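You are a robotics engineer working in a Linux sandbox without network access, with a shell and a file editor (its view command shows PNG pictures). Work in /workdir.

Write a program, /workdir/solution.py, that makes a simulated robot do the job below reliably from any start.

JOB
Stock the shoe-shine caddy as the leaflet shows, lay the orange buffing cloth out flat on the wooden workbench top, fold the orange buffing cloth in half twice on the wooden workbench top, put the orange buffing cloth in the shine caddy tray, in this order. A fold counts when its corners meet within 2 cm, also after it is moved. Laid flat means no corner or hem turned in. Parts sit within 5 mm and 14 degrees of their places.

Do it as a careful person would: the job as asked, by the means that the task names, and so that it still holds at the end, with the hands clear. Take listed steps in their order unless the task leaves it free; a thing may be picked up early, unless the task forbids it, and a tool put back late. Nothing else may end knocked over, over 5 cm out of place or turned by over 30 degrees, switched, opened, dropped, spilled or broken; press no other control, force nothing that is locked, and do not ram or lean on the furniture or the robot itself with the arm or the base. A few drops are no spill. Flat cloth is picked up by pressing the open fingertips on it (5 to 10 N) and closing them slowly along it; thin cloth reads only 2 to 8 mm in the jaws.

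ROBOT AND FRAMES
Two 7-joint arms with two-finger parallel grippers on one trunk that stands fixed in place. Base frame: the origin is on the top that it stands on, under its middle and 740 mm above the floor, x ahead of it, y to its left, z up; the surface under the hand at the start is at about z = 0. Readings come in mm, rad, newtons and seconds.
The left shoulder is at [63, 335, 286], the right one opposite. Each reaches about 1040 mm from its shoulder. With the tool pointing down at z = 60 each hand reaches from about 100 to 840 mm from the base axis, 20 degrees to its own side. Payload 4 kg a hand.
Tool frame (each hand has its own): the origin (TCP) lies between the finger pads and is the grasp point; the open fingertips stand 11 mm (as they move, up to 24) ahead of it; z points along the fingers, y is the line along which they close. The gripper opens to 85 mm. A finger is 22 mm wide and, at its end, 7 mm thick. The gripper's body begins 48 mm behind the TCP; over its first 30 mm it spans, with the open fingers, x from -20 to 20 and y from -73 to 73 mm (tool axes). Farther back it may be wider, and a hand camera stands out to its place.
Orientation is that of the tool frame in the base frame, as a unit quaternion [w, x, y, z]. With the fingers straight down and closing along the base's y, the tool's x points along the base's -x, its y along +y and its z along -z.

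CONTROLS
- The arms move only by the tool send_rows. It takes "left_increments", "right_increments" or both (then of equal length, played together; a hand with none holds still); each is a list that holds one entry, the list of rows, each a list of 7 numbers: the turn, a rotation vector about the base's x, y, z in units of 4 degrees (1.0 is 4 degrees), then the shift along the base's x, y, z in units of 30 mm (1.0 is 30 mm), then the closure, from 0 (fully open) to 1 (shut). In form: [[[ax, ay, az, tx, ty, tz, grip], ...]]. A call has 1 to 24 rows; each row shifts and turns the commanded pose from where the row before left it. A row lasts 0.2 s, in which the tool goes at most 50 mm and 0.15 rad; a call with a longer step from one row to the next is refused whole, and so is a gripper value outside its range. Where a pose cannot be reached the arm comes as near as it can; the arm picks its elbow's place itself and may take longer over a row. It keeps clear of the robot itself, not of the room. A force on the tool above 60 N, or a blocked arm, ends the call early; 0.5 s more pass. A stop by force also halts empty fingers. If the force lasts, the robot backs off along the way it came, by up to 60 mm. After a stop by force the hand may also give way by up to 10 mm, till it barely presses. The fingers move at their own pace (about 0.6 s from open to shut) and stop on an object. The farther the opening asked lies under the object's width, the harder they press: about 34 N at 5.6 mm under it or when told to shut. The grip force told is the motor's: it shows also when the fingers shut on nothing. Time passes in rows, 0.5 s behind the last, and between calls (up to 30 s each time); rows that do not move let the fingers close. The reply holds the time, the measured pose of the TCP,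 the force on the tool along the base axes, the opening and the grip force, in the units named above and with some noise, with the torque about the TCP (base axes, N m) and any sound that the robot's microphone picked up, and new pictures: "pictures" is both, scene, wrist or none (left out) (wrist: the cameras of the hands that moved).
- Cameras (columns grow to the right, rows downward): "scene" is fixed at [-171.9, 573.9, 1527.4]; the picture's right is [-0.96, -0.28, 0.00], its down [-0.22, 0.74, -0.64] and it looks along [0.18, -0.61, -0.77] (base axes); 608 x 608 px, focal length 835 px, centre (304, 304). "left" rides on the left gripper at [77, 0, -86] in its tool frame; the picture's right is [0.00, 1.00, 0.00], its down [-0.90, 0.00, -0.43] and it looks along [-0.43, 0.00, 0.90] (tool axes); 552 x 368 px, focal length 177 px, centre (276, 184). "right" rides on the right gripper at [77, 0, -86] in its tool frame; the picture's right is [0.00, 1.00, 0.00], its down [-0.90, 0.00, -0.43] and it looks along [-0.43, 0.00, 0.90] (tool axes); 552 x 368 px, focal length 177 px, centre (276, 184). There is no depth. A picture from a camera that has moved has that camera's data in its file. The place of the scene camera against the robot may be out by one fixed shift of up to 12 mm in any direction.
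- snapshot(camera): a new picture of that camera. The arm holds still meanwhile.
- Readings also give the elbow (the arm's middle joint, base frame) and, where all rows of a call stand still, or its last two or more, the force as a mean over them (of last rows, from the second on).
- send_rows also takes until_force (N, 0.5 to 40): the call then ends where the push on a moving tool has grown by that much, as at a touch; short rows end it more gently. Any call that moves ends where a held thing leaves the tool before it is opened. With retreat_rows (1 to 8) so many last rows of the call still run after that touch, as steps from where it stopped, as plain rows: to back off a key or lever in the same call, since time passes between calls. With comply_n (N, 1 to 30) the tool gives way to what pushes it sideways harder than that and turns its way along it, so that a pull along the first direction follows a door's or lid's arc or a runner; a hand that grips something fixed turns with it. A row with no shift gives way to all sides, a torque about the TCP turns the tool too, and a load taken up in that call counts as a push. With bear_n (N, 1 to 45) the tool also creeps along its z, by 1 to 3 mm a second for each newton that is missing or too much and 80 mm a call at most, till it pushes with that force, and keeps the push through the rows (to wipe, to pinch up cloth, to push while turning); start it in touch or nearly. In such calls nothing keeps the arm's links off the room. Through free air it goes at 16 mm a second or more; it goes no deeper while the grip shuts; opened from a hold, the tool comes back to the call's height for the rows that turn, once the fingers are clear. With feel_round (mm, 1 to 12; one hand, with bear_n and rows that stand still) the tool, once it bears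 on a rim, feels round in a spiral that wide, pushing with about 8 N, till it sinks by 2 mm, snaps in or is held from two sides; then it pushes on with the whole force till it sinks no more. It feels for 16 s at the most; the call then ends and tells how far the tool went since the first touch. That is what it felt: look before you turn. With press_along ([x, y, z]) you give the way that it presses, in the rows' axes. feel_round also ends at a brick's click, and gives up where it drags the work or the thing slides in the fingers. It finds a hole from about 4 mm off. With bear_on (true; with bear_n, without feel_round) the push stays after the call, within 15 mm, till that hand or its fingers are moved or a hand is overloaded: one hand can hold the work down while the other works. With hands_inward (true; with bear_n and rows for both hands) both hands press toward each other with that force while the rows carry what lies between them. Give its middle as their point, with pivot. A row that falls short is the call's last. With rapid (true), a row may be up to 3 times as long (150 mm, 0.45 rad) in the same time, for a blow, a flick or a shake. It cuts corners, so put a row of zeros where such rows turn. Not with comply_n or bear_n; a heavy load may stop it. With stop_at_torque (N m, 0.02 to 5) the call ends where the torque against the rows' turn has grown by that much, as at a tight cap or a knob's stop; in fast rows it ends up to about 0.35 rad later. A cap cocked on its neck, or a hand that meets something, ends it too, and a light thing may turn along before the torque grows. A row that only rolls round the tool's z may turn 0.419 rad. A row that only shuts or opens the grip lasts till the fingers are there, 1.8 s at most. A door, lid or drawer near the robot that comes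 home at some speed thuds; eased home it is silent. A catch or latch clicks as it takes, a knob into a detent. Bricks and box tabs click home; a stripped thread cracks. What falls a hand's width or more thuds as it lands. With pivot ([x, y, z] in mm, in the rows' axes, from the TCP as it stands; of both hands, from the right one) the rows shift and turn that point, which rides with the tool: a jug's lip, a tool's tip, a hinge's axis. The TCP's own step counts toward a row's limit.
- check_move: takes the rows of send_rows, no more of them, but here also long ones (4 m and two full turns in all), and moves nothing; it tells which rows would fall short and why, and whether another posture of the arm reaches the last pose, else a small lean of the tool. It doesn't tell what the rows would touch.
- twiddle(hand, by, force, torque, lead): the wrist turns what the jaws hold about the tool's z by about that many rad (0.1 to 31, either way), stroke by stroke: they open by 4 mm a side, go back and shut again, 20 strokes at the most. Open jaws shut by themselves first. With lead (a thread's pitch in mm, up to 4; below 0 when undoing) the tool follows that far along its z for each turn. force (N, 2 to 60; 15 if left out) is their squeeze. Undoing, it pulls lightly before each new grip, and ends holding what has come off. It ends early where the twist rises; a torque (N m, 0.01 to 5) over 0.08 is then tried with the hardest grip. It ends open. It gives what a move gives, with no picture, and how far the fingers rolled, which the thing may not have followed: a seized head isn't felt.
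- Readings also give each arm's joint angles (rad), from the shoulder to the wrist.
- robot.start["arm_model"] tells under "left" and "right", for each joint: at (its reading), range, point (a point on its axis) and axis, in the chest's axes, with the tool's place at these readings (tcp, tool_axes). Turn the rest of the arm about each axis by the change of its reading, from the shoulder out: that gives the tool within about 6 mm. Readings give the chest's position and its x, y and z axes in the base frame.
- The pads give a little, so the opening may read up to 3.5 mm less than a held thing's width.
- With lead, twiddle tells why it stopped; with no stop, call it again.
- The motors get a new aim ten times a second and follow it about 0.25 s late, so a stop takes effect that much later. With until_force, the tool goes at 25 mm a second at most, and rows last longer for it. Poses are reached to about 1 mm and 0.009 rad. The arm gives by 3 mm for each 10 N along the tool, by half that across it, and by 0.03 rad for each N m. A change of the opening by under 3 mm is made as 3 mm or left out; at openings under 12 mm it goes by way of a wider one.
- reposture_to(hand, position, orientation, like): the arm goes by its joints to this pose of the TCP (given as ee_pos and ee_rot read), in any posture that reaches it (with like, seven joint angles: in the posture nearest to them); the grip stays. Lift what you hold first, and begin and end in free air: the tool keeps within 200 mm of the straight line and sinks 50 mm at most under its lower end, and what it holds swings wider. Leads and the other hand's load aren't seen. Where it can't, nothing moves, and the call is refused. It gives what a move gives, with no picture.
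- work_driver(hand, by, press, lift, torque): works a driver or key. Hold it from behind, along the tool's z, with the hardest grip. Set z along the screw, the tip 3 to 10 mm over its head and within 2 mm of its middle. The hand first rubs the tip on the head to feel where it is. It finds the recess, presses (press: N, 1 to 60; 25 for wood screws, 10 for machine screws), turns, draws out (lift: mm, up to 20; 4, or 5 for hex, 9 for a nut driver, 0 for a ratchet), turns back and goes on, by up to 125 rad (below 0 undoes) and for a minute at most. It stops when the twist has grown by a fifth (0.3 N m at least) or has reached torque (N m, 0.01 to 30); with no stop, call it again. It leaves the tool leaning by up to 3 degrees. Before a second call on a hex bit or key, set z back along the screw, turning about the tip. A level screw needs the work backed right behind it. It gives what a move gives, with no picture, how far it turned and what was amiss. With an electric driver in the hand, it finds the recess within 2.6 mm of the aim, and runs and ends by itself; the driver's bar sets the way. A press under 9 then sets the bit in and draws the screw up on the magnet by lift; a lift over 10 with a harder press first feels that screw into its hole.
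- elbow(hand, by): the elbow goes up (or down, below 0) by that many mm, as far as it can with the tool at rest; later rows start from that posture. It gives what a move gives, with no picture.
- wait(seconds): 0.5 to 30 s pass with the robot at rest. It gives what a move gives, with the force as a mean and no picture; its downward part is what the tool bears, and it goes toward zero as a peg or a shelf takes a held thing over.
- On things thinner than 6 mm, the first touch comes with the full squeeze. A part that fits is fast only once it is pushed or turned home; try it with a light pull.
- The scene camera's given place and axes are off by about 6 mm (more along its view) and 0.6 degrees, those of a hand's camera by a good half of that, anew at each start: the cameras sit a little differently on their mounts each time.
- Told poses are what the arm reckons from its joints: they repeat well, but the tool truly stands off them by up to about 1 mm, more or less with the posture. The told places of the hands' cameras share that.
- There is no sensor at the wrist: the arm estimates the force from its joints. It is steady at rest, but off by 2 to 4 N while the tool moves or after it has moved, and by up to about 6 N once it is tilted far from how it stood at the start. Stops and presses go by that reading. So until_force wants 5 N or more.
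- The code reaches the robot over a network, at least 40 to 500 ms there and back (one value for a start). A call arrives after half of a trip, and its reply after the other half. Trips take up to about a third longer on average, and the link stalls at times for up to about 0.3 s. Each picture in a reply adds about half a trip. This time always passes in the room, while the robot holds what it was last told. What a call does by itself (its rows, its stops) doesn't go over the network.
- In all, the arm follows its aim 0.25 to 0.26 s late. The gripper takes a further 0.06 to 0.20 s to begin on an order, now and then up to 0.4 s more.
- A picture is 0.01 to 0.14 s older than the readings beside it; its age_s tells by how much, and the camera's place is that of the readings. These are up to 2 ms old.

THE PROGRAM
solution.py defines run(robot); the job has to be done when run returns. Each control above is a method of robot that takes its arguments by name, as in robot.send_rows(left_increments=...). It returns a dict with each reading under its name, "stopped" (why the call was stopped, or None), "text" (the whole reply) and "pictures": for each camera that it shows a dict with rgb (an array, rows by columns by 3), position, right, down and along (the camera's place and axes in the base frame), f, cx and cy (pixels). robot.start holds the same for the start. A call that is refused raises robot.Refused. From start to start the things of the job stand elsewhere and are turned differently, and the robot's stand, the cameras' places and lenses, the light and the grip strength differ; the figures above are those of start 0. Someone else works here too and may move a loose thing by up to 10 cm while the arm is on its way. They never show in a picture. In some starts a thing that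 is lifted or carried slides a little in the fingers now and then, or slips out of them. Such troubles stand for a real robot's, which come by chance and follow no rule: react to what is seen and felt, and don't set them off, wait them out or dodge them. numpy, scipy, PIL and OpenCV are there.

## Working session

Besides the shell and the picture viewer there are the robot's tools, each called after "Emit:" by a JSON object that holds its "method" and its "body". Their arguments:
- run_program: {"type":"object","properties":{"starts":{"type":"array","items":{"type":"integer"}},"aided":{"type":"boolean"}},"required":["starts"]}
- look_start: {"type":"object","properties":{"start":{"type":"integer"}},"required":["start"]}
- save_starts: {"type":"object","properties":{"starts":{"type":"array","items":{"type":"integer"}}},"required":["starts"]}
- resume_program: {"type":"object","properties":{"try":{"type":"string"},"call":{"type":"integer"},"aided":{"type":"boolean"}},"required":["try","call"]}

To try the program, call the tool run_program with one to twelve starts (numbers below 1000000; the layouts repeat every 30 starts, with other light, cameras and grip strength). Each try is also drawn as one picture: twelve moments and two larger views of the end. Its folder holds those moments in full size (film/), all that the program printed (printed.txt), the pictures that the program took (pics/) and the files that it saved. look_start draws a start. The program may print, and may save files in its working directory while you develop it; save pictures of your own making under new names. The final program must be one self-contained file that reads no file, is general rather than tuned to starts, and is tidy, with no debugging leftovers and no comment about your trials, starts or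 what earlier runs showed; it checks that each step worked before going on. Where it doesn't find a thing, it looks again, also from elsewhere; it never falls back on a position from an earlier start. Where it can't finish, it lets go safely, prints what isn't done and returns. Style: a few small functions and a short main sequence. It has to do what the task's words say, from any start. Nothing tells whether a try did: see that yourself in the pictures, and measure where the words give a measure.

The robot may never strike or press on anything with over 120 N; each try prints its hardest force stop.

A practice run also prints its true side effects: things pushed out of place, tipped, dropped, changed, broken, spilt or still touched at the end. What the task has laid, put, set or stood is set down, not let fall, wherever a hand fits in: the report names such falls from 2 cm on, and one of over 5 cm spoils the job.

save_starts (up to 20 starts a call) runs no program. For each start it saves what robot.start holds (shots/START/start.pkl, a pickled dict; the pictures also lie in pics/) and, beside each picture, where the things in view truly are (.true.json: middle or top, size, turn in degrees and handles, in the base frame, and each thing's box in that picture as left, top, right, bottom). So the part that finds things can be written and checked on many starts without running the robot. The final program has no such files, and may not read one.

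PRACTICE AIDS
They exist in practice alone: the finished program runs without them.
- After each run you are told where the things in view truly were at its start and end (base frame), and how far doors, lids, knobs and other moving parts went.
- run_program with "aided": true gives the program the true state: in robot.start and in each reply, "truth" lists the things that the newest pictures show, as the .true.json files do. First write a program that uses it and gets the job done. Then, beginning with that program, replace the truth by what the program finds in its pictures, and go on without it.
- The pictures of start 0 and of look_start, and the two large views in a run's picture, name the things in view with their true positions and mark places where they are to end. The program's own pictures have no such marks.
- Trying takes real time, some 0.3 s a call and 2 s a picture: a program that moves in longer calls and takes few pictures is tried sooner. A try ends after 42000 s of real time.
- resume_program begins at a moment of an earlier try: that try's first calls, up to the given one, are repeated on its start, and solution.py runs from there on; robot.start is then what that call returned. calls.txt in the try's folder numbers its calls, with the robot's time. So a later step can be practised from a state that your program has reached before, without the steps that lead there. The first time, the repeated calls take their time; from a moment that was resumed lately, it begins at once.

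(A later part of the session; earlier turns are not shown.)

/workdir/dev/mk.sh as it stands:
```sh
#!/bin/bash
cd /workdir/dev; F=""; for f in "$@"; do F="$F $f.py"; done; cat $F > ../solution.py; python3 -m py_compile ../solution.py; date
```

```bash
cd /workdir; sed -n 400,640p dev/p5_cloth.py; cat dev/mka.sh dev/x_spy.py dev/x_note.py dev/x_all.py
```

```text
    for tip in sorted(tips_of(ring), key=worth, reverse=True)[:4]:
        point = ring[tip[0]] + 29 * heading(tip[1])
        pinch = Pinch(point, tip[1], 48, 0, (-0.8, 0.8), level=18 * in_caddy(bench.caddy, point))
        for carry in carries_to(lanes_on(bench, 160, (90, -90)), hands, [pinch], path, bench):
            carry.merit, carry.pressed = carry.merit + worth(tip), True
            found.append(carry)
    return found


def wipe(hands, bench, start, end):
    """Pins the cloth with one fingertip and wipes it out flat with the other, which is held a little higher."""
    gap, out = np.linalg.norm(end - start), unit(end - start)
    pinch = Pinch(start, bearing(out) + np.pi / 2, gap, sweep=-out, level=20 * in_caddy(bench.caddy, start))
    carry = get_ready(hands, touches_for(hands, [pinch], bench.solids))
    if carry:
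        (hand, (pos, rot)), = carry.poses.items()
        carry.gap, pos[1] = 0, pos[1] - out * gap / 2 + (tip_ahead(gap) - tip_ahead(0)) * rot[1, :, 2]
        rot[1] = turn(V['roll'] * np.cross(out, UP)) @ rot[1]
        note('wipe', end, -out, hand, 0)
        if press_on(carry, 6):
            stroke(carry, gap, 6)
        shift([hand], UP * 30, step=10)
        note('wipe', end, -out, hand, 2)
    rise(hands, bench.solids)


def wipe_corner(hands, bench, sheet, k):
    corner, flap = sheet.corners[k], np.clip(sheet.blunt[k], 24, 34)
    edge = sheet.ring[np.linalg.norm(sheet.ring - corner, axis=1).argmin()]
    inward = unit(sheet.middle - corner)
    inward = unit(edge - corner) if (edge - corner) @ inward > 10 else inward
    wipe(hands, bench, edge + (flap + 24) * inward, edge - min(flap, 58 - flap) * inward)


def tug(hands, bench, a, b):
    """Presses the shut fingertips on the two ends of a hem and strokes outward, which draws its pleats out."""
    along = unit(b - a)
    for inset in (18, 55, 95):
        spots = [Pinch(corner + inset * np.cross(UP, along) + 24 * way, bearing(way), 0, leeway=np.array([1, -1, 2]) * np.pi / 4)
                 for corner, way in ((a, along), (b, -along))]
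        carry = get_ready(hands, touches_for(hands, spots, bench.solids))
        if carry:
            break
    if carry and press_on(carry, 6):
        move({hand: (hand.pos - 16 * heading(spot.ridge), hand.rot) for hand, spot in zip(carry.poses, spots)}, step=3, bear_n=5)
        shift(hands, UP * 30, step=8)
    rise(hands, bench.solids)


def smooth(hands, bench, sheet, held):
    """Wipes out the corners and tugs the hems of a cloth that lies nearly flat."""
    for first in (True, False):
        rough = [k for k in range(4) if sheet.blunt[k] > 10 or first and max(sheet.lacking[[k - 1, k]]) > 15 and any(
            np.linalg.norm(sheet.corners[k] - point) < 70 for point in held)]
        if rough and sheet.is_whole(70, 45) and (first or sheet.share > before + 0.01):
            before = sheet.share
            for k in rough:
                wipe_corner(hands, bench, sheet, k)
            sheet = find_cloth(hands, bench, sheet.middle)
            note('flat', sheet, 'w')
        else:
            break
    for _ in range(3):
        if sheet.is_whole(8, 12) or not sheet.is_whole(35, 14):
            break
        k, before = sheet.lacking.argmax(), sheet.lacking.sum()
        tug(hands, bench, *sheet.side(k))
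        sheet = find_cloth(hands, bench, sheet.middle)
        note('flat', sheet, 't')
        if sheet.lacking.sum() > before - 4:
            break
    return sheet


def flatten(hands, bench, sheet):
    """Spreads and smooths the cloth till its outline is that of the whole square."""
    held, near_misses = [], 0
    for _ in range(30):
        flip = near_misses % 3 == 2 and sheet.is_whole(60, 45)
        near_misses += sheet.is_whole(60, 45)
        carry = (sheet.share > 0.28 and get_ready(hands, spreads(hands, bench, sheet, held, flip))
                 or get_ready(hands, drags(hands, bench, sheet, held)))
        if not carry:
            raise Unfinished('no edge of the cloth is within reach')
        done = lay_down(carry)
        held = [pos for pos, _ in carry.at(-1 if done else 1).values()]
        rise(hands, bench.solids)
        sheet = find_cloth(hands, bench, carry.lane.world([-CLOTH / 2, 0, 0]) if done else sheet.middle)
        note('flat', sheet, getattr(carry, 'info', {}).get('kind', 'd') + 'x' * (not done))
        sheet = smooth(hands, bench, sheet, held)
        if sheet.is_whole(10, 12):
            return sheet
    raise Unfinished('the cloth does not lie flat')


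def fold_once(hands, bench, sheet):
    """Lifts the cloth by the ends of a middle line and lays it down doubled. Returns the strip and the way its hems face."""
    lanes = [(merit - 40 * abs(lane.axes[:, 0] @ bench.brink.axes[:, 0]), lane) for merit, lane in lanes_on(bench, 75, range(0, 360, 30), (0, -60, -110))]
    carries = []
    for k, roll in product(range(4), V['rolls']):
        ends = sheet.side(k).mean(0), sheet.side(k - 2).mean(0)
        pinches = [Pinch(end + 14 * unit(other - end), bearing(other - end), V['gap1']) for end, other in permutations(ends)]
        laying = trailing((sheet.sides[k] - V['gap1']) / 2 + 6, 12, roll)
        for carry in carries_to([(merit + 150 * roll, lane) for merit, lane in lanes], hands, pinches, laying, bench):
            carry.size, carry.info = [sheet.sides[[k, k - 2]].mean() / 2, np.linalg.norm(ends[0] - ends[1])], dict(roll=roll)
            carries.append(carry)
    carry = get_ready(hands, carries)
    require(carry and lay_down(carry), 'the cloth did not stay in hand for its first fold')
    rise(hands, bench.solids)
    strip = find_cloth(hands, bench, carry.lane.world([-65, 0, 0]))
    note('f1', strip, carry.lane)
    require(strip.fits(carry.size, 16, 14, 14), 'the corners of the first fold do not meet')
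    return strip, -carry.lane.axes[:, 0]


# ---------------------------------------------------------------- at the bench's edge

# Rows of the fingertips' place and the hand's roll.
TAKING = [(110, 0, 230, 0.55), (90, 0, 100, 1.0), (60, 0, 10, 1.4), (0, 0, 4, 1.4)]
FOLDING = [(0, 0, 14, 1.15), (-10, 0, 30, 0.8), (-45, 0, 66, 0.2), (-68, 0, 84, -0.05), (-96, 0, 84, -0.3), (-130, 0, 58, -0.7),
           (-180, 0, 35, -0.8)]
LIFTING = [(0, 0, 14, 1.15), (-8, 0, 50, 0.9), (-55, 0, 160, 0.4), (-110, 0, 330, 0)]
STOWING = [(-300, -45, 340, 0.3), (-270, -40, 245, 0.4), (-200, -30, 210, 0.55), (-110, -8, 125, 0.75), (-30, 0, 62, 0.85),
           (0, 0, 47, 0.85)]


def slides(hands, bench, middle, out, stations):
    """The ways to press on the middle of folded cloth and slide it through stations, each a place by the brink and a turn."""
    pinch = Pinch(middle, bearing(out) + np.pi / 2, 70, level=4)
    stations = [(*bench.brink.local(middle)[:2], 0)] + stations
    x, y, turns = np.concatenate([np.linspace(a, b, 4)[1:] for a, b in zip(stations, stations[1:])]).T
    points = bench.brink.world(np.c_[x, y, 0 * x + pinch.point[2]])
    return carries_for(hands, [pinch], [(points, turns, 0 * points)], bench.solids)


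def slide(carry):
    (hand, (pos, rot)), = carry.poses.items()
    if press_on(carry, 7):
        for place, axes in zip(pos[2:], rot[2:]):
            move({hand: (at_height(place, hand.pos[2]), axes)}, step=14, angle=0.06, bear_n=6)
    shift([hand], 30 * UP, step=10)
    return rot[-1] @ rot[1].T


def bring_to_brink(hands, bench, sheet, out, overhang):
    """Turns and slides folded cloth till the side or corner that points that way overhangs the bench's edge.

    Returns the frame in which to grip it, the cloth's length behind the grip and its length in the grip.
    """
    brink, length = bench.brink, 0
    for _ in range(7):
        back, front = sheet.axis(out)
        out, length = unit(front - back), np.linalg.norm(front - back) if brink.local(front)[0] < 0 or not length else length
        angle, (x, y, _) = wrapped(brink.yaw - bearing(out)), brink.local(back + length * out)
        if abs(angle) < 0.1 and abs(x - overhang) < 5 and abs(y) < 8:
            return Frame(*(back + (length + 4 - x) * out)[:2], bearing(out)), length + 4 - x, x - 4
        middle = back + length / 2 * out
        halt = max(brink.local(middle)[0], -200 - length / 2)
        ways = [[(halt, 0, angle), (overhang - length / 2, 0, angle)]] if abs(angle) < 0.4 else []
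        ways += [[(min(halt, limit), 0, share * angle)] for share in (1, 0.5) for limit in (-180, -260, -340)]
        carry = next(filter(None, (get_ready(hands, slides(hands, bench, middle, out, way)) for way in ways)), None)
        require(carry, 'the folded cloth is out of reach')
        out = slide(carry) @ out
        rise(hands, bench.solids)
        (pos, _), = carry.at(-1).values()
        sheet = find_cloth(hands, bench, pos, 180 + length)
        note('slid', sheet, brink)
    raise Unfinished('the folded cloth does not slide to the edge of the bench')


def rolled(frame, rows, facing, pitch=0.0):
    """The poses for rows of the fingertips' place in the frame and of the roll that points them back along its x."""
    rows = np.array(rows, float)
    rots = turn(times(rows[:, 3], frame.axes[:, 1])) @ pointing(frame.yaw + facing * np.pi / 2, pitch)
    return list(zip(frame.world(rows[:, :3]) - tip_ahead(0) * rots[..., 2], rots))


def ease_of(hand, poses, solids):
    pos, rot = poses_along(hand, poses)
    return min(hand.room(pos, rot, 10, solids).min(), 15) - 30 * max(abs(hand.posture(pos, rot)[1][:, 6]).max(), 2.4)


def follow(hand, poses, **options):
    return move(*({hand: pose} for pose in poses), **options)


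def take_by_faces(hand, ways, solids):
    """Grips the cloth that overhangs the bench, on the easiest of these ways that the arm can follow, and goes that way."""
    hand.opening = OPEN
    for way in sorted(ways, key=lambda way: -ease_of(hand, way, solids))[:5]:
        if swing(hand, *way[0]) and can_move(*({hand: pose} for pose in way[1:])):
            held = follow(hand, way[1:len(TAKING)], step=20) and grip([hand], 0, 6) and holds_cloth(hand)
            note('at', 'grip', CTX['bench'].brink)
            return held and follow(hand, way[len(TAKING):], step=20, angle=0.06) and holds_cloth(hand)
    return False


def slip_out(hand, solids):
    grip([hand], 16, 3)
    shift([hand], -45 * hand.rot[:, 2], step=8)
    rise([hand], solids)


def fold_again(hands, bench, strip, hems):
    """Takes one end of the strip at the bench's edge and lays it on the other. Returns the packet and the way its loose corners face."""
    right, along = hands[1], np.cross(UP, hems)
    frame, behind, depth = bring_to_brink(hands, bench, strip, along * np.sign(along @ bench.brink.axes[:, 0] + 0.01), 25)
    rows = TAKING + FOLDING + [(depth - behind - 6, 0, 15, -0.8)]
    pitches = np.array([0.03 if z > 80 else 0.015 for _, _, z, _ in rows])  # the wrist has to lean clear of its own shoulder
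    ways = [rolled(frame, rows, facing, size * side * pitches) for size, side, facing in product(range(1, 12), (1, -1), (1, -1))]
    require(take_by_faces(right, ways, bench.solids), 'the second fold did not come off')
    note('at', 'f2', bench.brink)
    slip_out(right, bench.solids)
    packet = find_cloth(hands, bench, frame.world([75 - behind, 0, 0]), 400)
    note('f2', packet, bench.brink)
    require(packet.fits([SHORT / 2, LONG / 2], 20, 18, 14), 'the corners of the second fold do not meet')
    return packet, frame.axes @ [-1, -np.sign(along @ bench.brink.axes[:, 0] + 0.01), 0]


def stow(hands, bench, packet, tips):
    """Takes the four loose corners together at the bench's edge, and trails the packet into the tray along a diagonal."""
    look_for_caddy(hands[1], bench)
    right, tray = hands[1], bench.caddy.world(TRAY)
    frame, behind, depth = bring_to_brink(hands, bench, packet, tips, V['tip'])
    lanes = [Frame(*(tray + (behind - depth) / 2 * heading(yaw))[:2], yaw) for yaw in bench.caddy.yaw + np.radians([135, 45, -135, -45])]
    up, down = max(((rolled(frame, TAKING + LIFTING, facing), rolled(lane, STOWING, facing)) for lane in lanes for facing in (1, -1)),
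                   key=lambda ways: sum(ease_of(right, poses, bench.solids) for poses in ways))
    halfway = right.shoulder + 300 * heading(np.mean([bearing(pos - right.shoulder) for pos, _ in (up[-1], down[0])]))
    require(take_by_faces(right, [up], bench.solids)
            and swing(right, at_height(halfway, 370), right.way(up[-1], down[0], [0.5])[0][1]) and swing(right, *down[0])
            and follow(right, [down[1]] * 8, step=20) and holds_cloth(right), 'the folded cloth did not get to the tray')
    note('at', 'hang', lanes[0])
    follow(right, down[2:], step=16)
    note('at', 'laid', lanes[0])
    slip_out(right, bench.solids)
    packet = find_cloth(hands, bench, tray, 400)
    note('f3', packet, lanes[0])
    inside = abs(bench.caddy.local(packet.ring) - TRAY)[:, :2].max() < 108
    require(inside and packet.fits([SHORT / 2, LONG / 2], 24, 18, 14), 'the cloth does not lie neatly in the tray')
cd /workdir/dev; ./mk.sh p0_head p1_view p2_arm p3_find p4_stock p4b_leaflet p5_cloth p6_main x_spy x_note x_all


# ---- dev only: truth bookkeeping, logging
import pickle, sys
LOG = open('log.txt', 'w', buffering=1); CALLS = open('moves.txt', 'w', buffering=1); SPY = []; DATA = []; LIMIT = [2300]
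def log(*a): print(*a, file=LOG); print('#', *a, file=CALLS)
def r0(x): return np.round(np.asarray(x, float)).astype(int).tolist()
def r1(x): return np.round(np.asarray(x, float), 1).tolist()
class Spy:
    def __init__(s, robot):
        s.r = robot; s.start = robot.start; s.Refused = robot.Refused; s.T = {}; s.t = 0; s.n = 0; s.note(robot.start); SPY.append(s)
    def note(s, rep):
        for t in rep.get('truth') or []: s.T[t['name']] = t
        s.t = rep.get('time_s', s.t); s.last = rep
        for l in rep['text'].split('\n'):
            if l and not l.startswith(('time_s', 'left_', 'right_', 'chest', 'taken', 'left joints', 'right joints', 'stops so far', 'hardest press')) and 'changed by as much' not in l and 'every row' not in l:
                log('  !', s.t, l.replace('out of reach, approached as far as the arm can', 'short')[:170])
        return rep
    def __getattr__(s, name):
        def call(**k):
            try: rep = s.note(getattr(s.r, name)(**k))
            except s.Refused as e: log('  ! refused', name, str(e)[:150]); raise
            if s.t > LIMIT[0]: raise RuntimeError('dev time limit')
            s.n += 1; f = sys._getframe(1); who = []
            while f and len(who) < 2:
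                if f.f_code.co_name not in ('send', 'move', 'grip', 'shift', '<listcomp>', '<genexpr>'): who.append(f.f_code.co_name)
                f = f.f_back
            hs = [h for h in ('left', 'right') if (h + '_increments' in k or k.get('hand') == h) and h + '_ee_pos' in rep]
            print(s.n, s.t, '<'.join(who), name[:4], {a: b for a, b in k.items() if np.isscalar(b) and a != 'hand'} or '', 'STOP' if rep.get('stopped') else '',
                  *[f"{h[0]}{r1(rep[h + '_ee_pos'])} F{r0(rep[h + '_contact_force'])} g{rep[h + '_finger_gap']} q{r1(rep[h + '_joint angles'])}" for h in hs], file=CALLS)
            return rep
        return call
TRUE = dict(zip([k.name for k in KINDS], ('black polish tin', 'tan polish tin', 'leather cream bottle', 'polish dauber')))
def part_error(p):
    if p is None: return None
    t = SPY[0].T.get(TRUE[p.kind.name]); c = p.at(p.kind.length / 2); tilt = round(float(np.degrees(arccos(p.axis[2]))))
    return (p.kind.name[:3], r1(c - t['centre']), tilt, t['tilt']) if t else (p.kind.name[:3], r0(c), tilt)
def note_stock(tag, *a):
    spy = SPY[0]
    if tag in ('parts', 'close', 'near', 'held'):
        log(tag, round(spy.t), *[part_error(p) for p in a[0]], r1(np.multiply(a[2:], 100)) or '')
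        DATA.append(dict(tag=tag, t=spy.t, parts=[p and (p.kind.name, p.foot, p.axis) for p in a[0]], T=dict(spy.T), views=[(v.picture, v.pos, v.rot, v.gap) for v in a[1]]))
    elif tag == 'plan': log(' plan', round(spy.t), r0(np.degrees(a[0][:2])), a[0][2], 'take z', r1(a[1][1][:, 2]), 'give z', r1(a[2][1][:, 2]), 'y', r1(a[2][1][:, 1]), 'high', r0(a[3][0][0][2]))
    else: log(' ', tag, round(spy.t), r1(a[0]))

NPIC = [0]; STAGE = ['flat']; CTX = {}
def spread_of(K): return round(max(np.linalg.norm(a - b) for a, b in combinations(K, 2)))
def true_cloth(): c = SPY[0].T['orange buffing cloth']; return c, np.array(c['own_corners'], float)
def keep(v): return (v.picture, v.pos, v.rot, v.gap)
def peek(tag, point, outward, z=55):
    hands, bench = CTX['hands'], CTX['bench']; r = hands[1]; r.opening = OPEN
    pos, rot, room = r.eased(at_height(point - 5 * outward, z), pointing(bearing(-outward), 0.5), bench.solids)
    if room > 5 and travel(r, (pos, rot), bench.solids):
        v = r.look(); DATA.append(dict(tag=tag, t=SPY[0].t, K=true_cloth()[1], views=[keep(v)]))
    rise([r], bench.solids)
def note(tag, x, *more):
    spy = SPY[0]
    if tag in ('parts', 'close', 'near', 'held', 'down', 'felt', 'plan'): return note_stock(tag, x, *more)
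    if tag == 'brink': return log(tag, r1(x), r1(more))
    if tag == 'leaflet':
        t = spy.T['caddy leaflet']; f = lambda F: (*r0(F.origin[:2]), r0(np.degrees(wrapped(F.yaw))))
        return log(tag, round(spy.t), 'seen', f(x), 'expected', f(more[0]), 'true', r0(t['centre'][:2]), t['yaw'])
    if tag == 'caddy':
        t = spy.T['wooden shine caddy']; return log(tag, round(spy.t), r1(x.world(WELLS[[0, 3]]) - more[0].world(WELLS[[0, 3]])), round(more[1], 2), r1(x.origin[:2] - t['centre'][:2]))
    if tag == 'at':
        h = CTX['hands'][1]; v = h.look(); K = true_cloth()[1]; DATA.append(dict(tag='at', stage=x, t=spy.t, K=K, views=[keep(v)]))
        return log('  at', x, r0(more[0].local(h.pos + 24 * h.rot[:, 2])), r0(more[0].local(K)), spread_of(K), h.gap)
    if tag == 'wipe':
        inward, h, n = more; v = h.look() if n else None; c, K = true_cloth(); j = np.linalg.norm(K - x, axis=1).argmin(); q = K[j] - at_height(x, 0)
        DATA.append(dict(tag='wipe%d' % n, t=spy.t, K=K, corner=x, inward=inward, views=[keep(v)] if n else [])); CTX.setdefault('w', []).append(r0([q @ inward, q @ np.cross(UP, inward), q[2]]))
        if n == 2: log('  wipe', h.side[0], j, *CTX.pop('w'), 'gap', h.gap)
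        return
    if isinstance(x, Carry):
        hs = list(x.poses); r = CTX['hands'][1]; see = tag != 'open' and (STAGE[0] != 'flat' or tag != 'carry' and CTX.get('share', 0) > 0.55); v = r.look() if see else None; c, K = true_cloth(); tips = np.array([h.pos + tip_ahead(h.gap) * h.rot[:, 2] for h in hs])
        DATA.append(dict(tag=tag, stage=STAGE[0], t=spy.t, K=K, open=c['lies_open'], tips=tips, gaps=[h.gap for h in hs], lane=[*x.lane.origin[:2], x.lane.yaw], V=dict(V), info=getattr(x, 'info', None), views=[keep(v)] if see else []))
        if tag == 'carry': log(f'  carry t{spy.t:.0f}', ''.join(h.side[0] for h in hs), 'lane', r0(CTX['bench'].caddy.local(x.lane.origin)[:2]), r0(np.degrees(wrapped(x.lane.yaw - CTX['bench'].caddy.yaw))), 'm', round(x.merit), *getattr(x, 'info', {}).values(), 'gaps', [h.gap for h in hs])
        return
    c, K = true_cloth(); NPIC[0] += 1; pic = spy.last['pictures']['right']; r = CTX['hands'][1]; W = View(pic, r.pos, r.rot, r.gap, r.mount)
    DATA.append(dict(tag=tag, t=spy.t, K=K, ring=x.ring, open=c['lies_open'], top=c['top_z'], how=more[0] if tag == 'flat' else tag, V=dict(V), views=[keep(W)]))
    CTX['share'] = x.share; ctr = x.middle; n = 260; k = 1.9 if x.share > 0.35 or tag == 'flat' else 1.1
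    I, J = np.meshgrid(np.arange(n), np.arange(n)); X = np.stack([(I - n / 2) * k, (n / 2 - J) * k, I * 0 + 20 * (tag == 'f3')], -1) @ CTX['bench'].caddy.axes.T + ctr
    im = sample(pic['rgb'], W.project(X))[:, :, ::-1].copy()
    for q in (K - ctr) @ CTX['bench'].caddy.axes: cv2.circle(im, (int(round(n / 2 + q[0] / k)), int(round(n / 2 - q[1] / k))), 2, (255, 0, 0), -1)
    cv2.putText(im, f'{NPIC[0]}{more[0] if tag == "flat" else tag} ' + (f'{c["lies_open"]}' if tag in ('flat', 'f1') else f'{spread_of(K)}'), (4, 252), 0, .7, (255, 255, 255), 2); cv2.imwrite(f'top_{NPIC[0]:02d}{tag}.png', im)
    t = f'{NPIC[0]} {more[0] if tag == "flat" else tag} t{spy.t:.0f} share {x.share:.2f} ' + (f'sides {r0(x.sides)} blunt {r0(x.blunt)} rag {x.ragged.max():.0f} ' if x.share > 0.8 or tag != 'flat' else '') + f'| open {c["lies_open"]} top {c["top_z"]:.0f}'
    if tag == 'flat': log(t, r0(np.linalg.norm(K - np.roll(K, -1, 0), axis=1)), r0(K[:, 2]) if x.share > 0.8 else '')
    else: L = more[0].local(K); log(t, r0(L), 'spread', spread_of(K) if x.share < 0.4 else sorted(round(np.linalg.norm(a - b)) for a, b in combinations(K, 2))[:2])
    vary()
def dump():
    if 'bench' in CTX: b = CTX['bench']; pickle.dump((DATA, CTX['hands'][1].mount, b.wood, [*b.caddy.origin[:2], b.caddy.yaw]), open('data.pkl', 'wb'))

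_run, _survey = run, survey
def survey(hands): b = _survey(hands); CTX.update(hands=hands, bench=b, rng=np.random.default_rng(abs(int(b.leaflet.origin @ [10, 70, 0])))); return b
def choose(*a): return a[CTX['rng'].integers(len(a))]
def vary(): V.update(rolls=choose((0.6, 0.3, 0), (0.3, 0)))
def print(*a, file=None): __builtins__['print'](*a, file=file or LOG) if isinstance(__builtins__, dict) else __builtins__.print(*a, file=file or LOG)
def run(robot):
    import traceback
    try: _run(Spy(robot))
    except Exception as e: log('TIME' if 'dev time' in str(e) else traceback.format_exc()[-700:])
    log('end', SPY[0].t); dump()
```

```bash
cd /workdir/runs; for s in 35 36 37; do echo "=== $s"; head -c 6500 057_start$s/log.txt | cut -c1-230; done
```

```text
=== 35
parts 63 ('bla', [0.3, 0.0, -1.0], 1, 0) ('tan', [0.2, 0.6, -0.6], 1, 0) ('bot', [0.1, 0.3, -1.6], 1, 0) ('dau', [1.1, 1.0, -0.8], 1, 0) 
close 79 ('bla', [-0.1, -0.1, 1.4], 1, 0) ('bot', [-0.4, 0.2, 1.3], 2, 0) 
 plan 85 [60, 24] 4.5 take z [0.2, 0.3, -0.9] give z [0.3, 0.3, -0.9] y [-0.6, 0.8, 0.0] high 97
near 85 ('bla', [0.0, 0.1, 0.6], 0, 0) ('bla', [-0.1, -0.0, 0.9], 1, 0) [96.3]
held 95 ('bla', [-0.2, 0.2, 0.7], 0, 1) ('bla', [0.5, 0.8, -0.3], 1, 1) [97.8]
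  down 98 [-0.5, 0.3, -0.1]
close 115 ('bla', [0.5, -0.6, 1.0], 2, 0) 
close 135 ('tan', [-0.0, -0.0, 0.8], 2, 0) ('bot', [0.4, 0.6, 0.4], 1, 0) ('dau', [0.4, 0.8, -0.6], 1, 0) 
 plan 146 [250, -18] 4.5 take z [0.1, 0.3, -1.0] give z [0.2, 0.2, -1.0] y [0.6, -0.8, 0.0] high 128
near 146 ('tan', [-0.6, -0.5, 0.0], 1, 0) ('tan', [-0.4, -0.3, 1.1], 2, 0) [99.2]
held 156 ('tan', [0.6, 1.3, -7.0], 0, 4) ('tan', [-1.2, -0.3, -1.6], 1, 4) [86.6]
  down 159 [-0.3, -0.3, 6.5]
  ! 173.5 the right tool went since the first touch: [-0.6, -8.9, -3.8]
  felt 174 [-1.2, -9.0, 2.6]
close 191 ('tan', [-0.0, -0.3, 1.2], 2, 0) 
 plan 201 [220, -18] 2 take z [0.2, 0.2, -1.0] give z [0.2, 0.2, -1.0] y [0.6, -0.8, 0.0] high 100
near 201 ('tan', [-0.5, -0.1, 0.9], 1, 0) ('tan', [-0.2, -0.2, 1.3], 1, 0) [89.2]
held 208 ('tan', [-0.1, -0.8, 1.1], 0, 1) ('tan', [-0.5, -0.7, -1.0], 0, 1) [98.2]
  down 211 [-0.3, 0.0, 8.1]
  ! 228.7 the right tool went since the first touch: [0.3, -0.3, -0.2]
  felt 229 [0.0, -0.4, 7.8]
close 246 ('tan', [-0.1, -0.2, 1.3], 14, 13) 
 plan 253 [150, -12] 2 take z [0.2, 0.1, -1.0] give z [0.2, 0.1, -1.0] y [0.6, -0.8, 0.0] high 103
near 253 ('tan', [-0.3, -0.1, 0.7], 13, 13) ('tan', [-0.2, -0.3, 1.2], 13, 13) [99.5]
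held 261 ('tan', [-0.4, -0.9, -1.3], 1, 3) ('tan', [-0.5, -0.5, -1.2], 2, 3) [86.9]
  down 265 [-0.1, -0.5, 8.5]
  ! 274.0 the right tool went since the first touch: [1.8, -5.6, -9.8]
  ! 274.0 stopped in row 2 (right hand): it sank and bears again, or is held from two sides; the commanded pose is now the measured one
  felt 274 [1.9, -6.3, -1.5]
close 290 ('tan', [0.2, 0.0, 1.2], 2, 0) 
 plan 295 [30, 24] 2 take z [0.3, 0.2, -0.9] give z [0.3, 0.3, -0.9] y [-0.6, 0.8, 0.0] high 99
near 295 ('tan', [0.5, 0.2, 0.4], 0, 0) ('tan', [0.3, 0.2, 0.7], 0, 0) [98.3]
held 302 ('tan', [-0.1, -0.2, 0.2], 0, 1) ('tan', [1.0, 0.5, -0.1], 1, 1) [97.4]
  down 306 [0.4, 0.1, 10.0]
  ! 321.2 the right tool went since the first touch: [-1.8, -2.9, -8.2]
  ! 321.2 stopped in row 2 (right hand): it sank and bears again, or is held from two sides; the commanded pose is now the measured one
  felt 321 [-1.5, -3.0, 1.8]
close 339 ('tan', [0.4, -0.5, 1.2], 2, 0) 
close 356 ('bot', [-0.2, 0.4, 0.6], 0, 0) 
 plan 363 [100, 0] 16 take z [0.0, 0.0, -1.0] give z [0.0, 0.0, -1.0] y [-1.0, 0.0, 0.0] high 109
near 363 ('bot', [0.1, -0.3, 1.6], 1, 0) ('bot', [-0.0, 0.3, 0.2], 1, 0) [83.4]
held 372 ('bot', [0.4, -0.4, 0.8], 1, 1) ('bot', [0.4, 1.6, -2.2], 0, 1) [89.5]
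  down 376 [-0.0, -0.7, 6.9]
  ! 380.3 the right tool went since the first touch: [-2.5, 0.3, -9.8]
  ! 380.3 stopped in row 2 (right hand): it sank and bears again, or is held from two sides; the commanded pose is now the measured one
  felt 380 [-2.6, -0.6, -2.9]
close 396 ('bot', [-0.1, 0.0, 0.0], 0, 0) 
 plan 402 [50, 0] 10 take z [0.0, 0.0, -1.0] give z [0.0, 0.0, -1.0] y [-0.8, 0.6, 0.0] high 115
near 402 ('bot', [-1.2, -0.9, 2.0], 1, 0) ('bot', [-0.5, -0.0, -0.0], 0, 0) [82.5]
held 408 ('bot', [-0.1, -0.5, -0.0], 0, 1) ('bot', [0.2, -0.2, -0.7], 1, 1) [94.3]
  down 411 [0.0, 0.2, 9.5]
  ! 417.4 the right tool went since the first touch: [-2.6, -2.0, -10.4]
  ! 417.4 stopped in row 2 (right hand): it sank and bears again, or is held from two sides; the commanded pose is now the measured one
  felt 417 [-2.6, -2.2, -1.0]
close 435 ('bot', [-0.1, -0.4, 0.4], 1, 0) 
 plan 440 [50, 0] 10 take z [0.0, 0.0, -1.0] give z [0.0, 0.0, -1.0] y [-0.8, 0.6, 0.0] high 115
near 440 ('bot', [-0.9, -0.8, 2.6], 2, 0) ('bot', [-0.4, -0.4, 0.4], 0, 0) [80.2]
held 447 ('bot', [-0.3, -0.5, 0.7], 0, 1) ('bot', [0.5, 0.3, -1.3], 1, 1) [91.8]
  down 451 [-0.5, -0.5, 7.3]
  ! 453.4 the right tool went since the first touch: [-0.7, -0.4, -8.8]
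  ! 453.4 stopped in row 2 (right hand): it sank and bears again, or is held from two sides; the commanded pose is now the measured one
  felt 453 [-1.2, -0.9, -1.5]
close 471 ('bot', [0.8, -0.0, 0.4], 1, 0) 
close 489 ('dau', [1.2, 0.1, 0.2], 2, 0) 
 plan 497 [170, 0] 16 take z [0.0, 0.0, -1.0] give z [0.0, 0.0, -1.0] y [-0.8, -0.6, 0.0] high 138
near 497 ('dau', [0.7, -0.3, 2.2], 1, 0) ('dau', [0.9, -0.1, 0.4], 1, 0) [75.6]
held 506 ('dau', [0.3, -1.0, 2.9], 0, 1) ('dau', [0.8, -1.4, 4.1], 3, 1) [80.5]
  down 509 [0.5, -0.1, 13.2]
  ! 522.8 the right tool went since the first touch: [-4.7, -2.2, -10.5]
  ! 522.8 stopped in row 2 (right hand): it sank and bears again, or is held from two sides; the commanded pose is now the measured one
  felt 523 [-4.3, -2.4, 2.9]
close 536 ('dau', [1.9, -0.4, 0.9], 2, 0) 
caddy 552 [[-0.7, -0.1, 0.0], [-2.3, -0.1, 0.0]] 0.49 [-2.2, 7.1]
close 564 ('bla', [0.4, 0.1, 0.5], 1, 0) 
Not done: the hand cannot get at the black tin.
end 564.4
=== 36
parts 64 ('bla', [-0.7, -0.8, 0.0], 23, 22) ('tan', [-0.2, -0.6, 0.1], 18, 17) ('bot', [-1.1, 0.4, 1.3], 3, 0) ('dau', [-0.2, -1.1, 1.3], 1, 0) 
close 80 ('bla', [-0.9, -1.3, 0.6], 23, 22) ('tan', [-0.7, -1.5, 1.0], 17, 17) ('bot', [-0.4, -1.2, 0.4], 1, 0) 
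 plan 87 [150, -18] 4.5 take z [-0.0, 0.1, -1.0] give z [0.3, 0.1, -1.0] y [0.2, -1.0, 0.0] high 98
near 87 ('bla', [-0.7, -1.1, 0.1], 23, 22) ('bla', [-0.7, -1.2, 0.3], 23, 22) [99.2]
held 97 ('bla', [-0.4, -0.8, 0.6], 0, 1) ('bla', [-0.1, -0.8, 0.2], 0, 1) [99.6]
  down 101 [0.2, -0.4, 1.0]
close 116 ('bla', [0.3, -0.6, 0.4], 1, 0) 
close 134 ('tan', [0.1, -1.1, 0.5], 17, 17) ('bot', [-0.1, -1.0, -0.2], 1, 0) ('dau', [-0.0, -1.0, 0.5], 1, 0) 
 plan 144 [140, -12] 4.5 take z [-0.1, 0.1, -1.0] give z [-0.0, -0.2, -1.0] y [-1.0, 0.2, 0.0] high 163
near 144 ('tan', [0.2, -0.8, 0.5], 17, 17) ('tan', [0.2, -1.0, 0.6], 17, 17) [99.7]
held 156 ('tan', [-0.2, -0.8, 0.5], 0, 0) ('tan', [-0.3, -0.9, 0.1], 0, 0) [99.6]
  down 160 [-0.6, -0.1, -0.4]
close 180 ('tan', [-0.7, -0.7, 0.6], 0, 0) 
close 197 ('bot', [0.1, -1.1, -0.1], 0, 0) ('dau', [-1.3, -2.7, 4.1], 2, 0) 
 plan 204 [10, 0] 16 take z [0.0, -0.0, -1.0] give z [0.0, 0.0, -1.0] y [0.0, 1.0, 0.0] high 109
near 204 ('bot', [-0.2, -1.1, 1.7], 2, 0) ('bot', [0.2, -1.0, -0.2], 0, 0) [80.1]
  ! 212.2 stopped in row 6 (right hand): the held thing left the tool; the commanded pose is now the measured one
close 235 ('bot', [-1.0, -1.6, 0.1], 1, 0) 
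 plan 242 [10, 0] 16 take z [0.0, -0.0, -1.0] give z [0.0, 0.0, -1.0] y [0.0, 1.0, 0.0] high 109
near 242 ('bot', [-1.1, -0.7, 1.6], 2, 0) ('bot', [-0.7, -0.7, -0.0], 1, 0) [82.3]
held 250 ('bot', [0.5, -1.1, 0.2], 0, 1) ('bot', [2.1, -1.2, -3.1], 1, 1) [94.8]
  down 254 [-0.0, -0.6, -0.7]
close 277 ('bot', [-0.4, -1.4, -0.0], 0, 0) 
close 296 ('dau', [0.5, -0.9, 0.4], 1, 0) 
 plan 304 [170, 0] 16 take z [0.0, 0.0, -1.0] give z [0.0, 0.0, -1.0] y [-0.5, -0.9, 0.0] high 138
near 304 ('dau', [-0.1, -1.8, 1.1], 1, 0) ('dau', [0.1, -1.4, 0.6], 0, 0) [70.8]
held 312 ('dau', [-1.2, -1.4, 0.8], 0, 0) ('dau', [-0.7, -1.5, 1.3], 0, 0) [71.7]
  down 316 [0.2, -0.0, 1.3]
close 332 ('dau', [0.2, -0.3, 0.6], 1, 0) 
caddy 350 [[0.1, -0.0, -0.0], [0.3, 0.2, -0.0]] 0.71 [0.3, -1.0]
close 363 ('bla', [0.1, -0.5, 0.4], 1, 0) 
close 381 ('tan', [-0.6, -0.7, 0.7], 0, 0) 
close 398 ('bot', [-0.2, -1.1, -0.5], 1, 0) 
close 417 ('dau', [0.6, -0.4, 0.2], 1, 0) 
leaflet 427 seen (521, -229, -42) expected (522, -228, -41) true [523, -228] -41.0
leaflet 458 seen (771, -434, -45) expected (775, -436, -45) true [773, -433] -45.0
brink [-242.0, -204.3, 0.0] [1.0]
  carry t499 l lane [-330, 460] 90 m 47 gaps [4.8]
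1 d t538 share 0.27 | open 0.3 top 59 [42, 128, 140, 145] 
  carry t560 l lane [-330, 140] -90 m 125 gaps [2.6]
2 d t592 share 0.30 | open 0.33 top 45 [257, 69, 37, 301] 
  carry t620 lr lane [-330, 430] 90 m 55 s -0.6 False gaps [2.9, 3.2]
  ! 628.9 right hand short: row 1
3 s t666 share 0.59 | open 0.62 top 34 [282, 298, 39, 296] 
  carry t691 lr lane [-330, 430] 90 m 116 s -0.1 False gaps [2.9, 1.9]
  ! 700.4 right hand short: row 1
4 s t734 share 0.88 sides [270, 299, 290, 294] blunt [14, 10, 11, 7] rag 18 | open 0.9 top 23 [275, 303, 283, 279] [1, 2, 1, 3]
  wipe l 3 [24, 16, 3] [26, 16, 4] gap 73.0
  wipe r 2 [18, -2, 1] [13, -3, 1] gap 71.7
  wipe r 1 [18, -6, 2] [13, -4, 1] gap 73.0
  wipe l 0 [19, 2, 1] [15, 2, 1] gap 72.0
5 w t818 share 0.90 sides [270, 306, 291, 293] blunt [15, 6, 7, 5] rag 18 | open 0.92 top 23 [283, 308, 286, 279] [1, 1, 1, 4]
  wipe l 3 [24, 17, 4] [25, 17, 4] gap 73.0
6 w t846 share 0.90 sides [270, 307, 291, 294] blunt [16, 5, 7, 5] rag 18 | open 0.92 top 23 [283, 308, 287, 278] [1, 1, 1, 4]
  carry t873 lr lane [-330, 430] 90 m 244 s 1.2 False gaps [2.6, 2.6]
  ! 881.0 right hand short: row 1
7 s t916 share 0.93 sides [310, 283, 302, 281] blunt [2, 5, 6, 8] rag 5 | open 0.94 top 13 [280, 296, 284, 315] [1, 1, 6, 5]
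  ! refused reposture_to it found no way there; nothing moved
8 t t960 share 0.95 sides [312, 279, 302, 294] blunt [6, 4, 5, 3] rag 5 | open 0.96 top 12 [292, 296, 284, 315] [1, 1, 6, 5]
9 t t1002 share 0.96 sides [311, 287, 303, 290] blunt [7, 5, 3, 2] rag 5 | open 0.98 top 10 [291, 301, 290, 315] [1, 1, 6, 5]
10 t t1027 share 0.97 sides [305, 291, 314, 290] blunt [4, 4, 3, 2] rag 3 | open 0.98 top 8 [289, 312, 291, 312] [1, 2, 6, 5]
  carry t1070 rl lane [-405, 300] -180 m 226 0.6 gaps [2.6, 2.6]
  ! refused reposture_to it found no way there; nothing moved
  ! 1084.9 left hand would fall short: row 2, 3 (row 2: the arm would meet the other arm; short by 23.0 mm and 0.209 rad; no clear posture reaches the last pose from here; it does w
11 f1 t1088 share 0.49 sides [153, 294, 159, 293] blunt [3, 4, 6, 3] rag 4 | open 0.5 top 11 [[-140, 146, 5], [-141, -148, 4], [-140, -148, 10], [-141, 142, 11]] spread [6, 7]
  ! 1117.2 stopped in row 3 (right hand): the held thing left the tool; the commanded pose is now the measured one
12 slid t1125 share 0.48 sides [154, 288, 157, 281] blunt [7, 5, 4, 2] rag 5 | open 0.5 top 11 [[16, 84, -6], [-273, 80, 5], [-273, 80, 11], [15, 87, 8]] spread [6, 14]
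13 slid t1151 share 0.47 sides [155, 288, 157, 277] blunt [7, 6, 4, 3] rag 5 | open 0.49 top 11 [[16, 84, -6], [-271, 80, 5], [-270, 80, 11], [16, 86, 8]] spread [6, 14]
  at grip [4, 6, 4] [[21, 81, 0], [-271, 80, 5], [-270, 80, 11], [17, 84, 8]] 291 3.2
  at f2 [-258, 5, 15] [[-276, 76, 13], [-272, 80, 2], [-271, 80, 6], [-275, 80, 8]] 13 3.2
14 f2 t1193 share 0.25 sides [161, 146, 155, 147] blunt [2, 4, 3, 4] rag 3 | open 0.25 top 21 [[-275, 78, 8], [-271, 81, 2], [-271, 82, 4], [-275, 82, 5]] spread 8
caddy 1211 [[-0.0, 0.0, 0.0], [0.1, 0.1, 0.0]] 0.72 [0.2, -1.0]
  ! 1238.8 stopped in row 3 (left hand): the held thing left the tool; the commanded pose is now the measured one
15 slid t1252 share 0.25 sides [145, 154, 146, 160] blunt [5, 4, 5, 2] rag 3 | open 0.26 top 20 [[-225, 96, 8], [-224, 95, 1], [-222, 93, 3], [-222, 97, 4]] spread 7
16 slid t1274 share 0.25 sides [145, 155, 147, 160] blunt [5, 4, 4, 3] rag 3 | open 0.26 top 20 [[-161, 6, 7], [-162, 6, 1], [-162, 4, 3], [-158, 6, 4]] spread 6
17 slid t1298 share 0.24 sides [145, 152, 148, 160] blunt [7, 4, 5, 2] rag 4 | open 0.27 top 20 [[29, 2, 4], [27, 1, -7], [27, 0, -5], [31, 2, -5]] spread 11
  at grip [5, 4, 4] [[29, 2, 9], [27, 1, 7], [27, 0, 7], [32, 2, 9]] 6 3.8
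  at hang [-270, -40, 245] [[-261, -41, 268], [-258, -46, 267], [-259, -47, 267], [-259, -45, 271]] 6 3.8
=== 37
parts 75 ('bla', [0.5, 0.6, 0.7], 2, 0) ('tan', [146.0, 349.9, 8.0], 47, 0) ('bot', [0.7, 3.0, 1.2], 5, 0) ('dau', [-0.2, 0.9, 1.2], 1, 0) 
close 94 ('bla', [0.2, 0.1, 1.1], 1, 0) ('tan', [-0.4, 0.9, 1.4], 1, 0) ('bot', [0.4, 1.1, -0.5], 2, 0) 
 plan 110 [250, -30] 2 take z [0.2, 0.5, -0.9] give z [0.4, 0.3, -0.9] y [0.6, -0.8, 0.0] high 98
near 110 ('bla', [-0.4, 0.1, 0.3], 1, 0) ('bla', [-0.2, 0.1, 0.8], 1, 0) [97.3]
held 122 ('bla', [0.9, 2.0, -2.5], 0, 5) ('bla', [-0.9, 0.6, -0.1], 2, 5) [98.7]
  down 127 [-0.9, -0.1, 2.4]
close 148 ('bla', [-0.3, 0.2, 0.5], 1, 0) 
close 170 ('tan', [-0.1, 0.1, 1.2], 1, 0) ('bot', [-0.1, -0.1, 0.4], 1, 0) 
 plan 184 [250, -18] 4.5 take z [0.1, 0.3, -1.0] give z [0.2, 0.2, -1.0] y [0.6, -0.8, 0.0] high 128
near 184 ('tan', [-0.5, 0.2, 0.4], 1, 0) ('tan', [-0.4, 0.3, 1.0], 1, 0) [99.5]
held 196 ('tan', [-0.4, 0.4, 0.7], 0, 1) ('tan', [-0.4, 0.9, -0.2], 1, 1) [98.8]
  down 202 [-0.1, -0.0, -0.4]
close 221 ('tan', [0.2, 0.3, 0.7], 1, 0) 
close 242 ('bot', [-0.1, 0.4, 0.1], 0, 0) ('dau', [-1.1, 0.3, 2.4], 1, 0) 
 plan 248 [60, 0] 16 take z [0.0, 0.0, -1.0] give z [0.0, 0.0, -1.0] y [-0.8, 0.6, 0.0] high 109
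near 248 ('bot', [-0.2, -0.4, 1.9], 2, 0) ('bot', [0.0, 0.4, 0.2], 1, 0) [81.1]
held 258 ('bot', [0.1, 1.2, 1.2], 0, 1) ('bot', [2.7, 3.8, -6.5], 1, 1) [84.7]
  down 264 [-0.5, 0.8, 2.6]
close 285 ('bot', [19.1, 13.9, -17.4], 6, 56) 
close 325 ('dau', [-0.1, 0.1, 1.0], 0, 0) 
 plan 331 [60, 0] 16 take z [0.0, -0.0, -1.0] give z [0.0, 0.0, -1.0] y [-0.5, 0.9, 0.0] high 138
near 331 ('dau', [0.0, 0.3, 1.3], 1, 0) ('dau', [0.1, 0.2, 1.0], 0, 0) [69.7]
held 343 ('dau', [-0.6, 0.1, 0.9], 1, 1) ('dau', [-0.3, -0.1, 1.8], 0, 1) [76.7]
  down 348 [0.6, -0.2, 1.4]
close 371 ('bot', [18.7, 18.5, -16.7], 8, 56) ('dau', [0.3, -0.3, 0.4], 1, 0) 
caddy 390 [[-0.9, 0.0, 0.0], [-0.7, 0.0, 0.0]] 0.66 [-0.2, 0.8]
close 406 ('bla', [-0.2, 0.2, 0.6], 1, 0) ('bot', [24.7, 16.0, -12.4], 15, 56) 
close 426 ('tan', [-0.1, -0.1, 0.6], 0, 0) 
close 446 
close 462 ('bot', [14.5, 18.8, -18.4], 7, 56) 
Not done: the hand cannot get at the bottle.
end 462.5
```

```bash
cd /workdir/runs; tail -c +6500 057_start36/log.txt | cut -c1-230; ls 057_start36 057_start36/film; grep -n "hang" 057_start36/moves.txt | head
```

```text
8
  ! 1342.1 heard: thud, thud, thud
  at laid [-1, 0, 48] [[18, -6, 64], [19, 1, 62], [18, -9, 63], [21, -7, 66]] 10 3.8
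18 f3 t1365 share 0.13 sides [156, 74, 135, 107] blunt [8, 19, 8, 14] rag 11 | open 0.15 top 64 [[21, -8, 27], [23, -12, 19], [23, -10, 22], [23, -10, 25]] spread 9
the cloth does not lie neatly in the tray: beginning again with the cloth
  carry t1408 r lane [-330, 460] 90 m 21 gaps [7.7]
  ! 1416.4 right hand short: row 1
19 d t1442 share 0.16 | open 0.18 top 41 [61, 24, 38, 43] 
  carry t1470 l lane [-330, 460] 90 m 86 gaps [6.1]
  ! 1477.8 left hand short: row 1
20 d t1507 share 0.21 | open 0.24 top 39 [105, 39, 64, 111] 
  carry t1533 l lane [-330, 140] -90 m 158 gaps [2.9]
21 d t1567 share 0.37 | open 0.4 top 37 [203, 88, 195, 98] 
  carry t1593 rl lane [-330, 170] -90 m 131 s 0.3 False gaps [5.8, 3.8]
  ! 1602.2 right hand short: row 1
22 s t1643 share 0.42 | open 0.44 top 31 [263, 26, 273, 73] 
  carry t1670 rl lane [-330, 170] -90 m 148 s 0.1 False gaps [5.8, 3.8]
23 s t1713 share 0.44 | open 0.46 top 29 [267, 21, 284, 45] 
  carry t1742 rl lane [-330, 170] -90 m 84 s -0.5 False gaps [6.1, 2.9]
24 s t1784 share 0.45 | open 0.46 top 26 [279, 21, 287, 34] 
  carry t1811 rl lane [-330, 170] -90 m 114 s -0.2 False gaps [4.5, 2.6]
25 s t1860 share 0.45 | open 0.47 top 25 [277, 11, 289, 20] 
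  carry t1888 lr lane [-330, 430] 90 m 145 s 0.0 False gaps [2.9, 6.1]
26 s t1934 share 0.49 | open 0.51 top 39 [286, 245, 151, 20] 
  carry t1962 lr lane [-330, 430] 90 m 44 s -1.0 False gaps [4.5, 1.9]
  ! 1969.9 left hand short: row 1
27 s t2010 share 0.47 | open 0.49 top 37 [279, 276, 214, 21] 
  carry t2044 rl lane [-330, 170] -90 m 37 s -0.6 False gaps [1.9, 2.6]
28 s t2092 share 0.92 sides [303, 283, 304, 280] blunt [6, 9, 5, 6] rag 16 | open 0.94 top 16 [286, 292, 275, 310] [7, 1, 5, 6]
  ! 2120.0 stopped in row 2 (left hand): the held thing left the tool; the commanded pose is now the measured one
  carry t2120 lr lane [-330, 430] 90 m 307 s 1.7 False gaps [0.0, 1.9]
29 sx t2139 share 0.89 sides [316, 264, 287, 286] blunt [9, 10, 5, 5] rag 6 | open 0.91 top 22 [277, 309, 283, 294] [4, 4, 5, 7]
  wipe r 0 [8, -4, 4] [9, 1, 6] gap 72.3
  wipe l 3 [20, -1, 7] [19, -2, 7] gap 72.3
30 w t2189 share 0.90 sides [315, 271, 286, 286] blunt [8, 10, 4, 3] rag 7 | open 0.91 top 17 [273, 309, 283, 299] [6, 4, 5, 7]
31 t t2216 share 0.92 sides [311, 272, 300, 287] blunt [9, 7, 5, 2] rag 6 | open 0.93 top 17 [278, 307, 287, 304] [3, 4, 5, 7]
32 t t2259 share 0.92 sides [310, 281, 299, 280] blunt [8, 6, 4, 1] rag 7 | open 0.94 top 18 [289, 305, 286, 302] [1, 1, 5, 7]
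  carry t2290 rl lane [-330, 170] -90 m 275 s 1.4 False gaps [3.8, 4.5]
  ! 2299.2 right hand short: row 1
  ! 2305.7 stopped (right hand): the arm was blocked; the commanded pose is now the measured one
TIME
end 2305.7
057_start36:
calls.txt
data.pkl
film
film.png
log.txt
moves.txt
pics
printed.txt
solution.py
top_01flat.png
top_02flat.png
top_03flat.png
top_04flat.png
top_05flat.png
top_06flat.png
top_07flat.png
top_08flat.png
top_09flat.png
top_10flat.png
top_11f1.png
top_12slid.png
top_13slid.png
top_14f2.png
top_15slid.png
top_16slid.png
top_17slid.png
top_18f3.png
top_19flat.png
top_20flat.png
top_21flat.png
top_22flat.png
top_23flat.png
top_24flat.png
top_25flat.png
top_26flat.png
top_27flat.png
top_28flat.png
top_29flat.png
top_30flat.png
top_31flat.png
top_32flat.png

057_start36/film:
00_0s.png
01_50s.png
02_110s.png
03_183s.png
04_304s.png
05_486s.png
06_750s.png
07_931s.png
08_1174s.png
09_1453s.png
10_1887s.png
11_2306s.png
624:#   at hang [-270, -40, 245] [[-261, -41, 268], [-258, -46, 267], [-259, -47, 267], [-259, -45, 271]] 6 3.8
```

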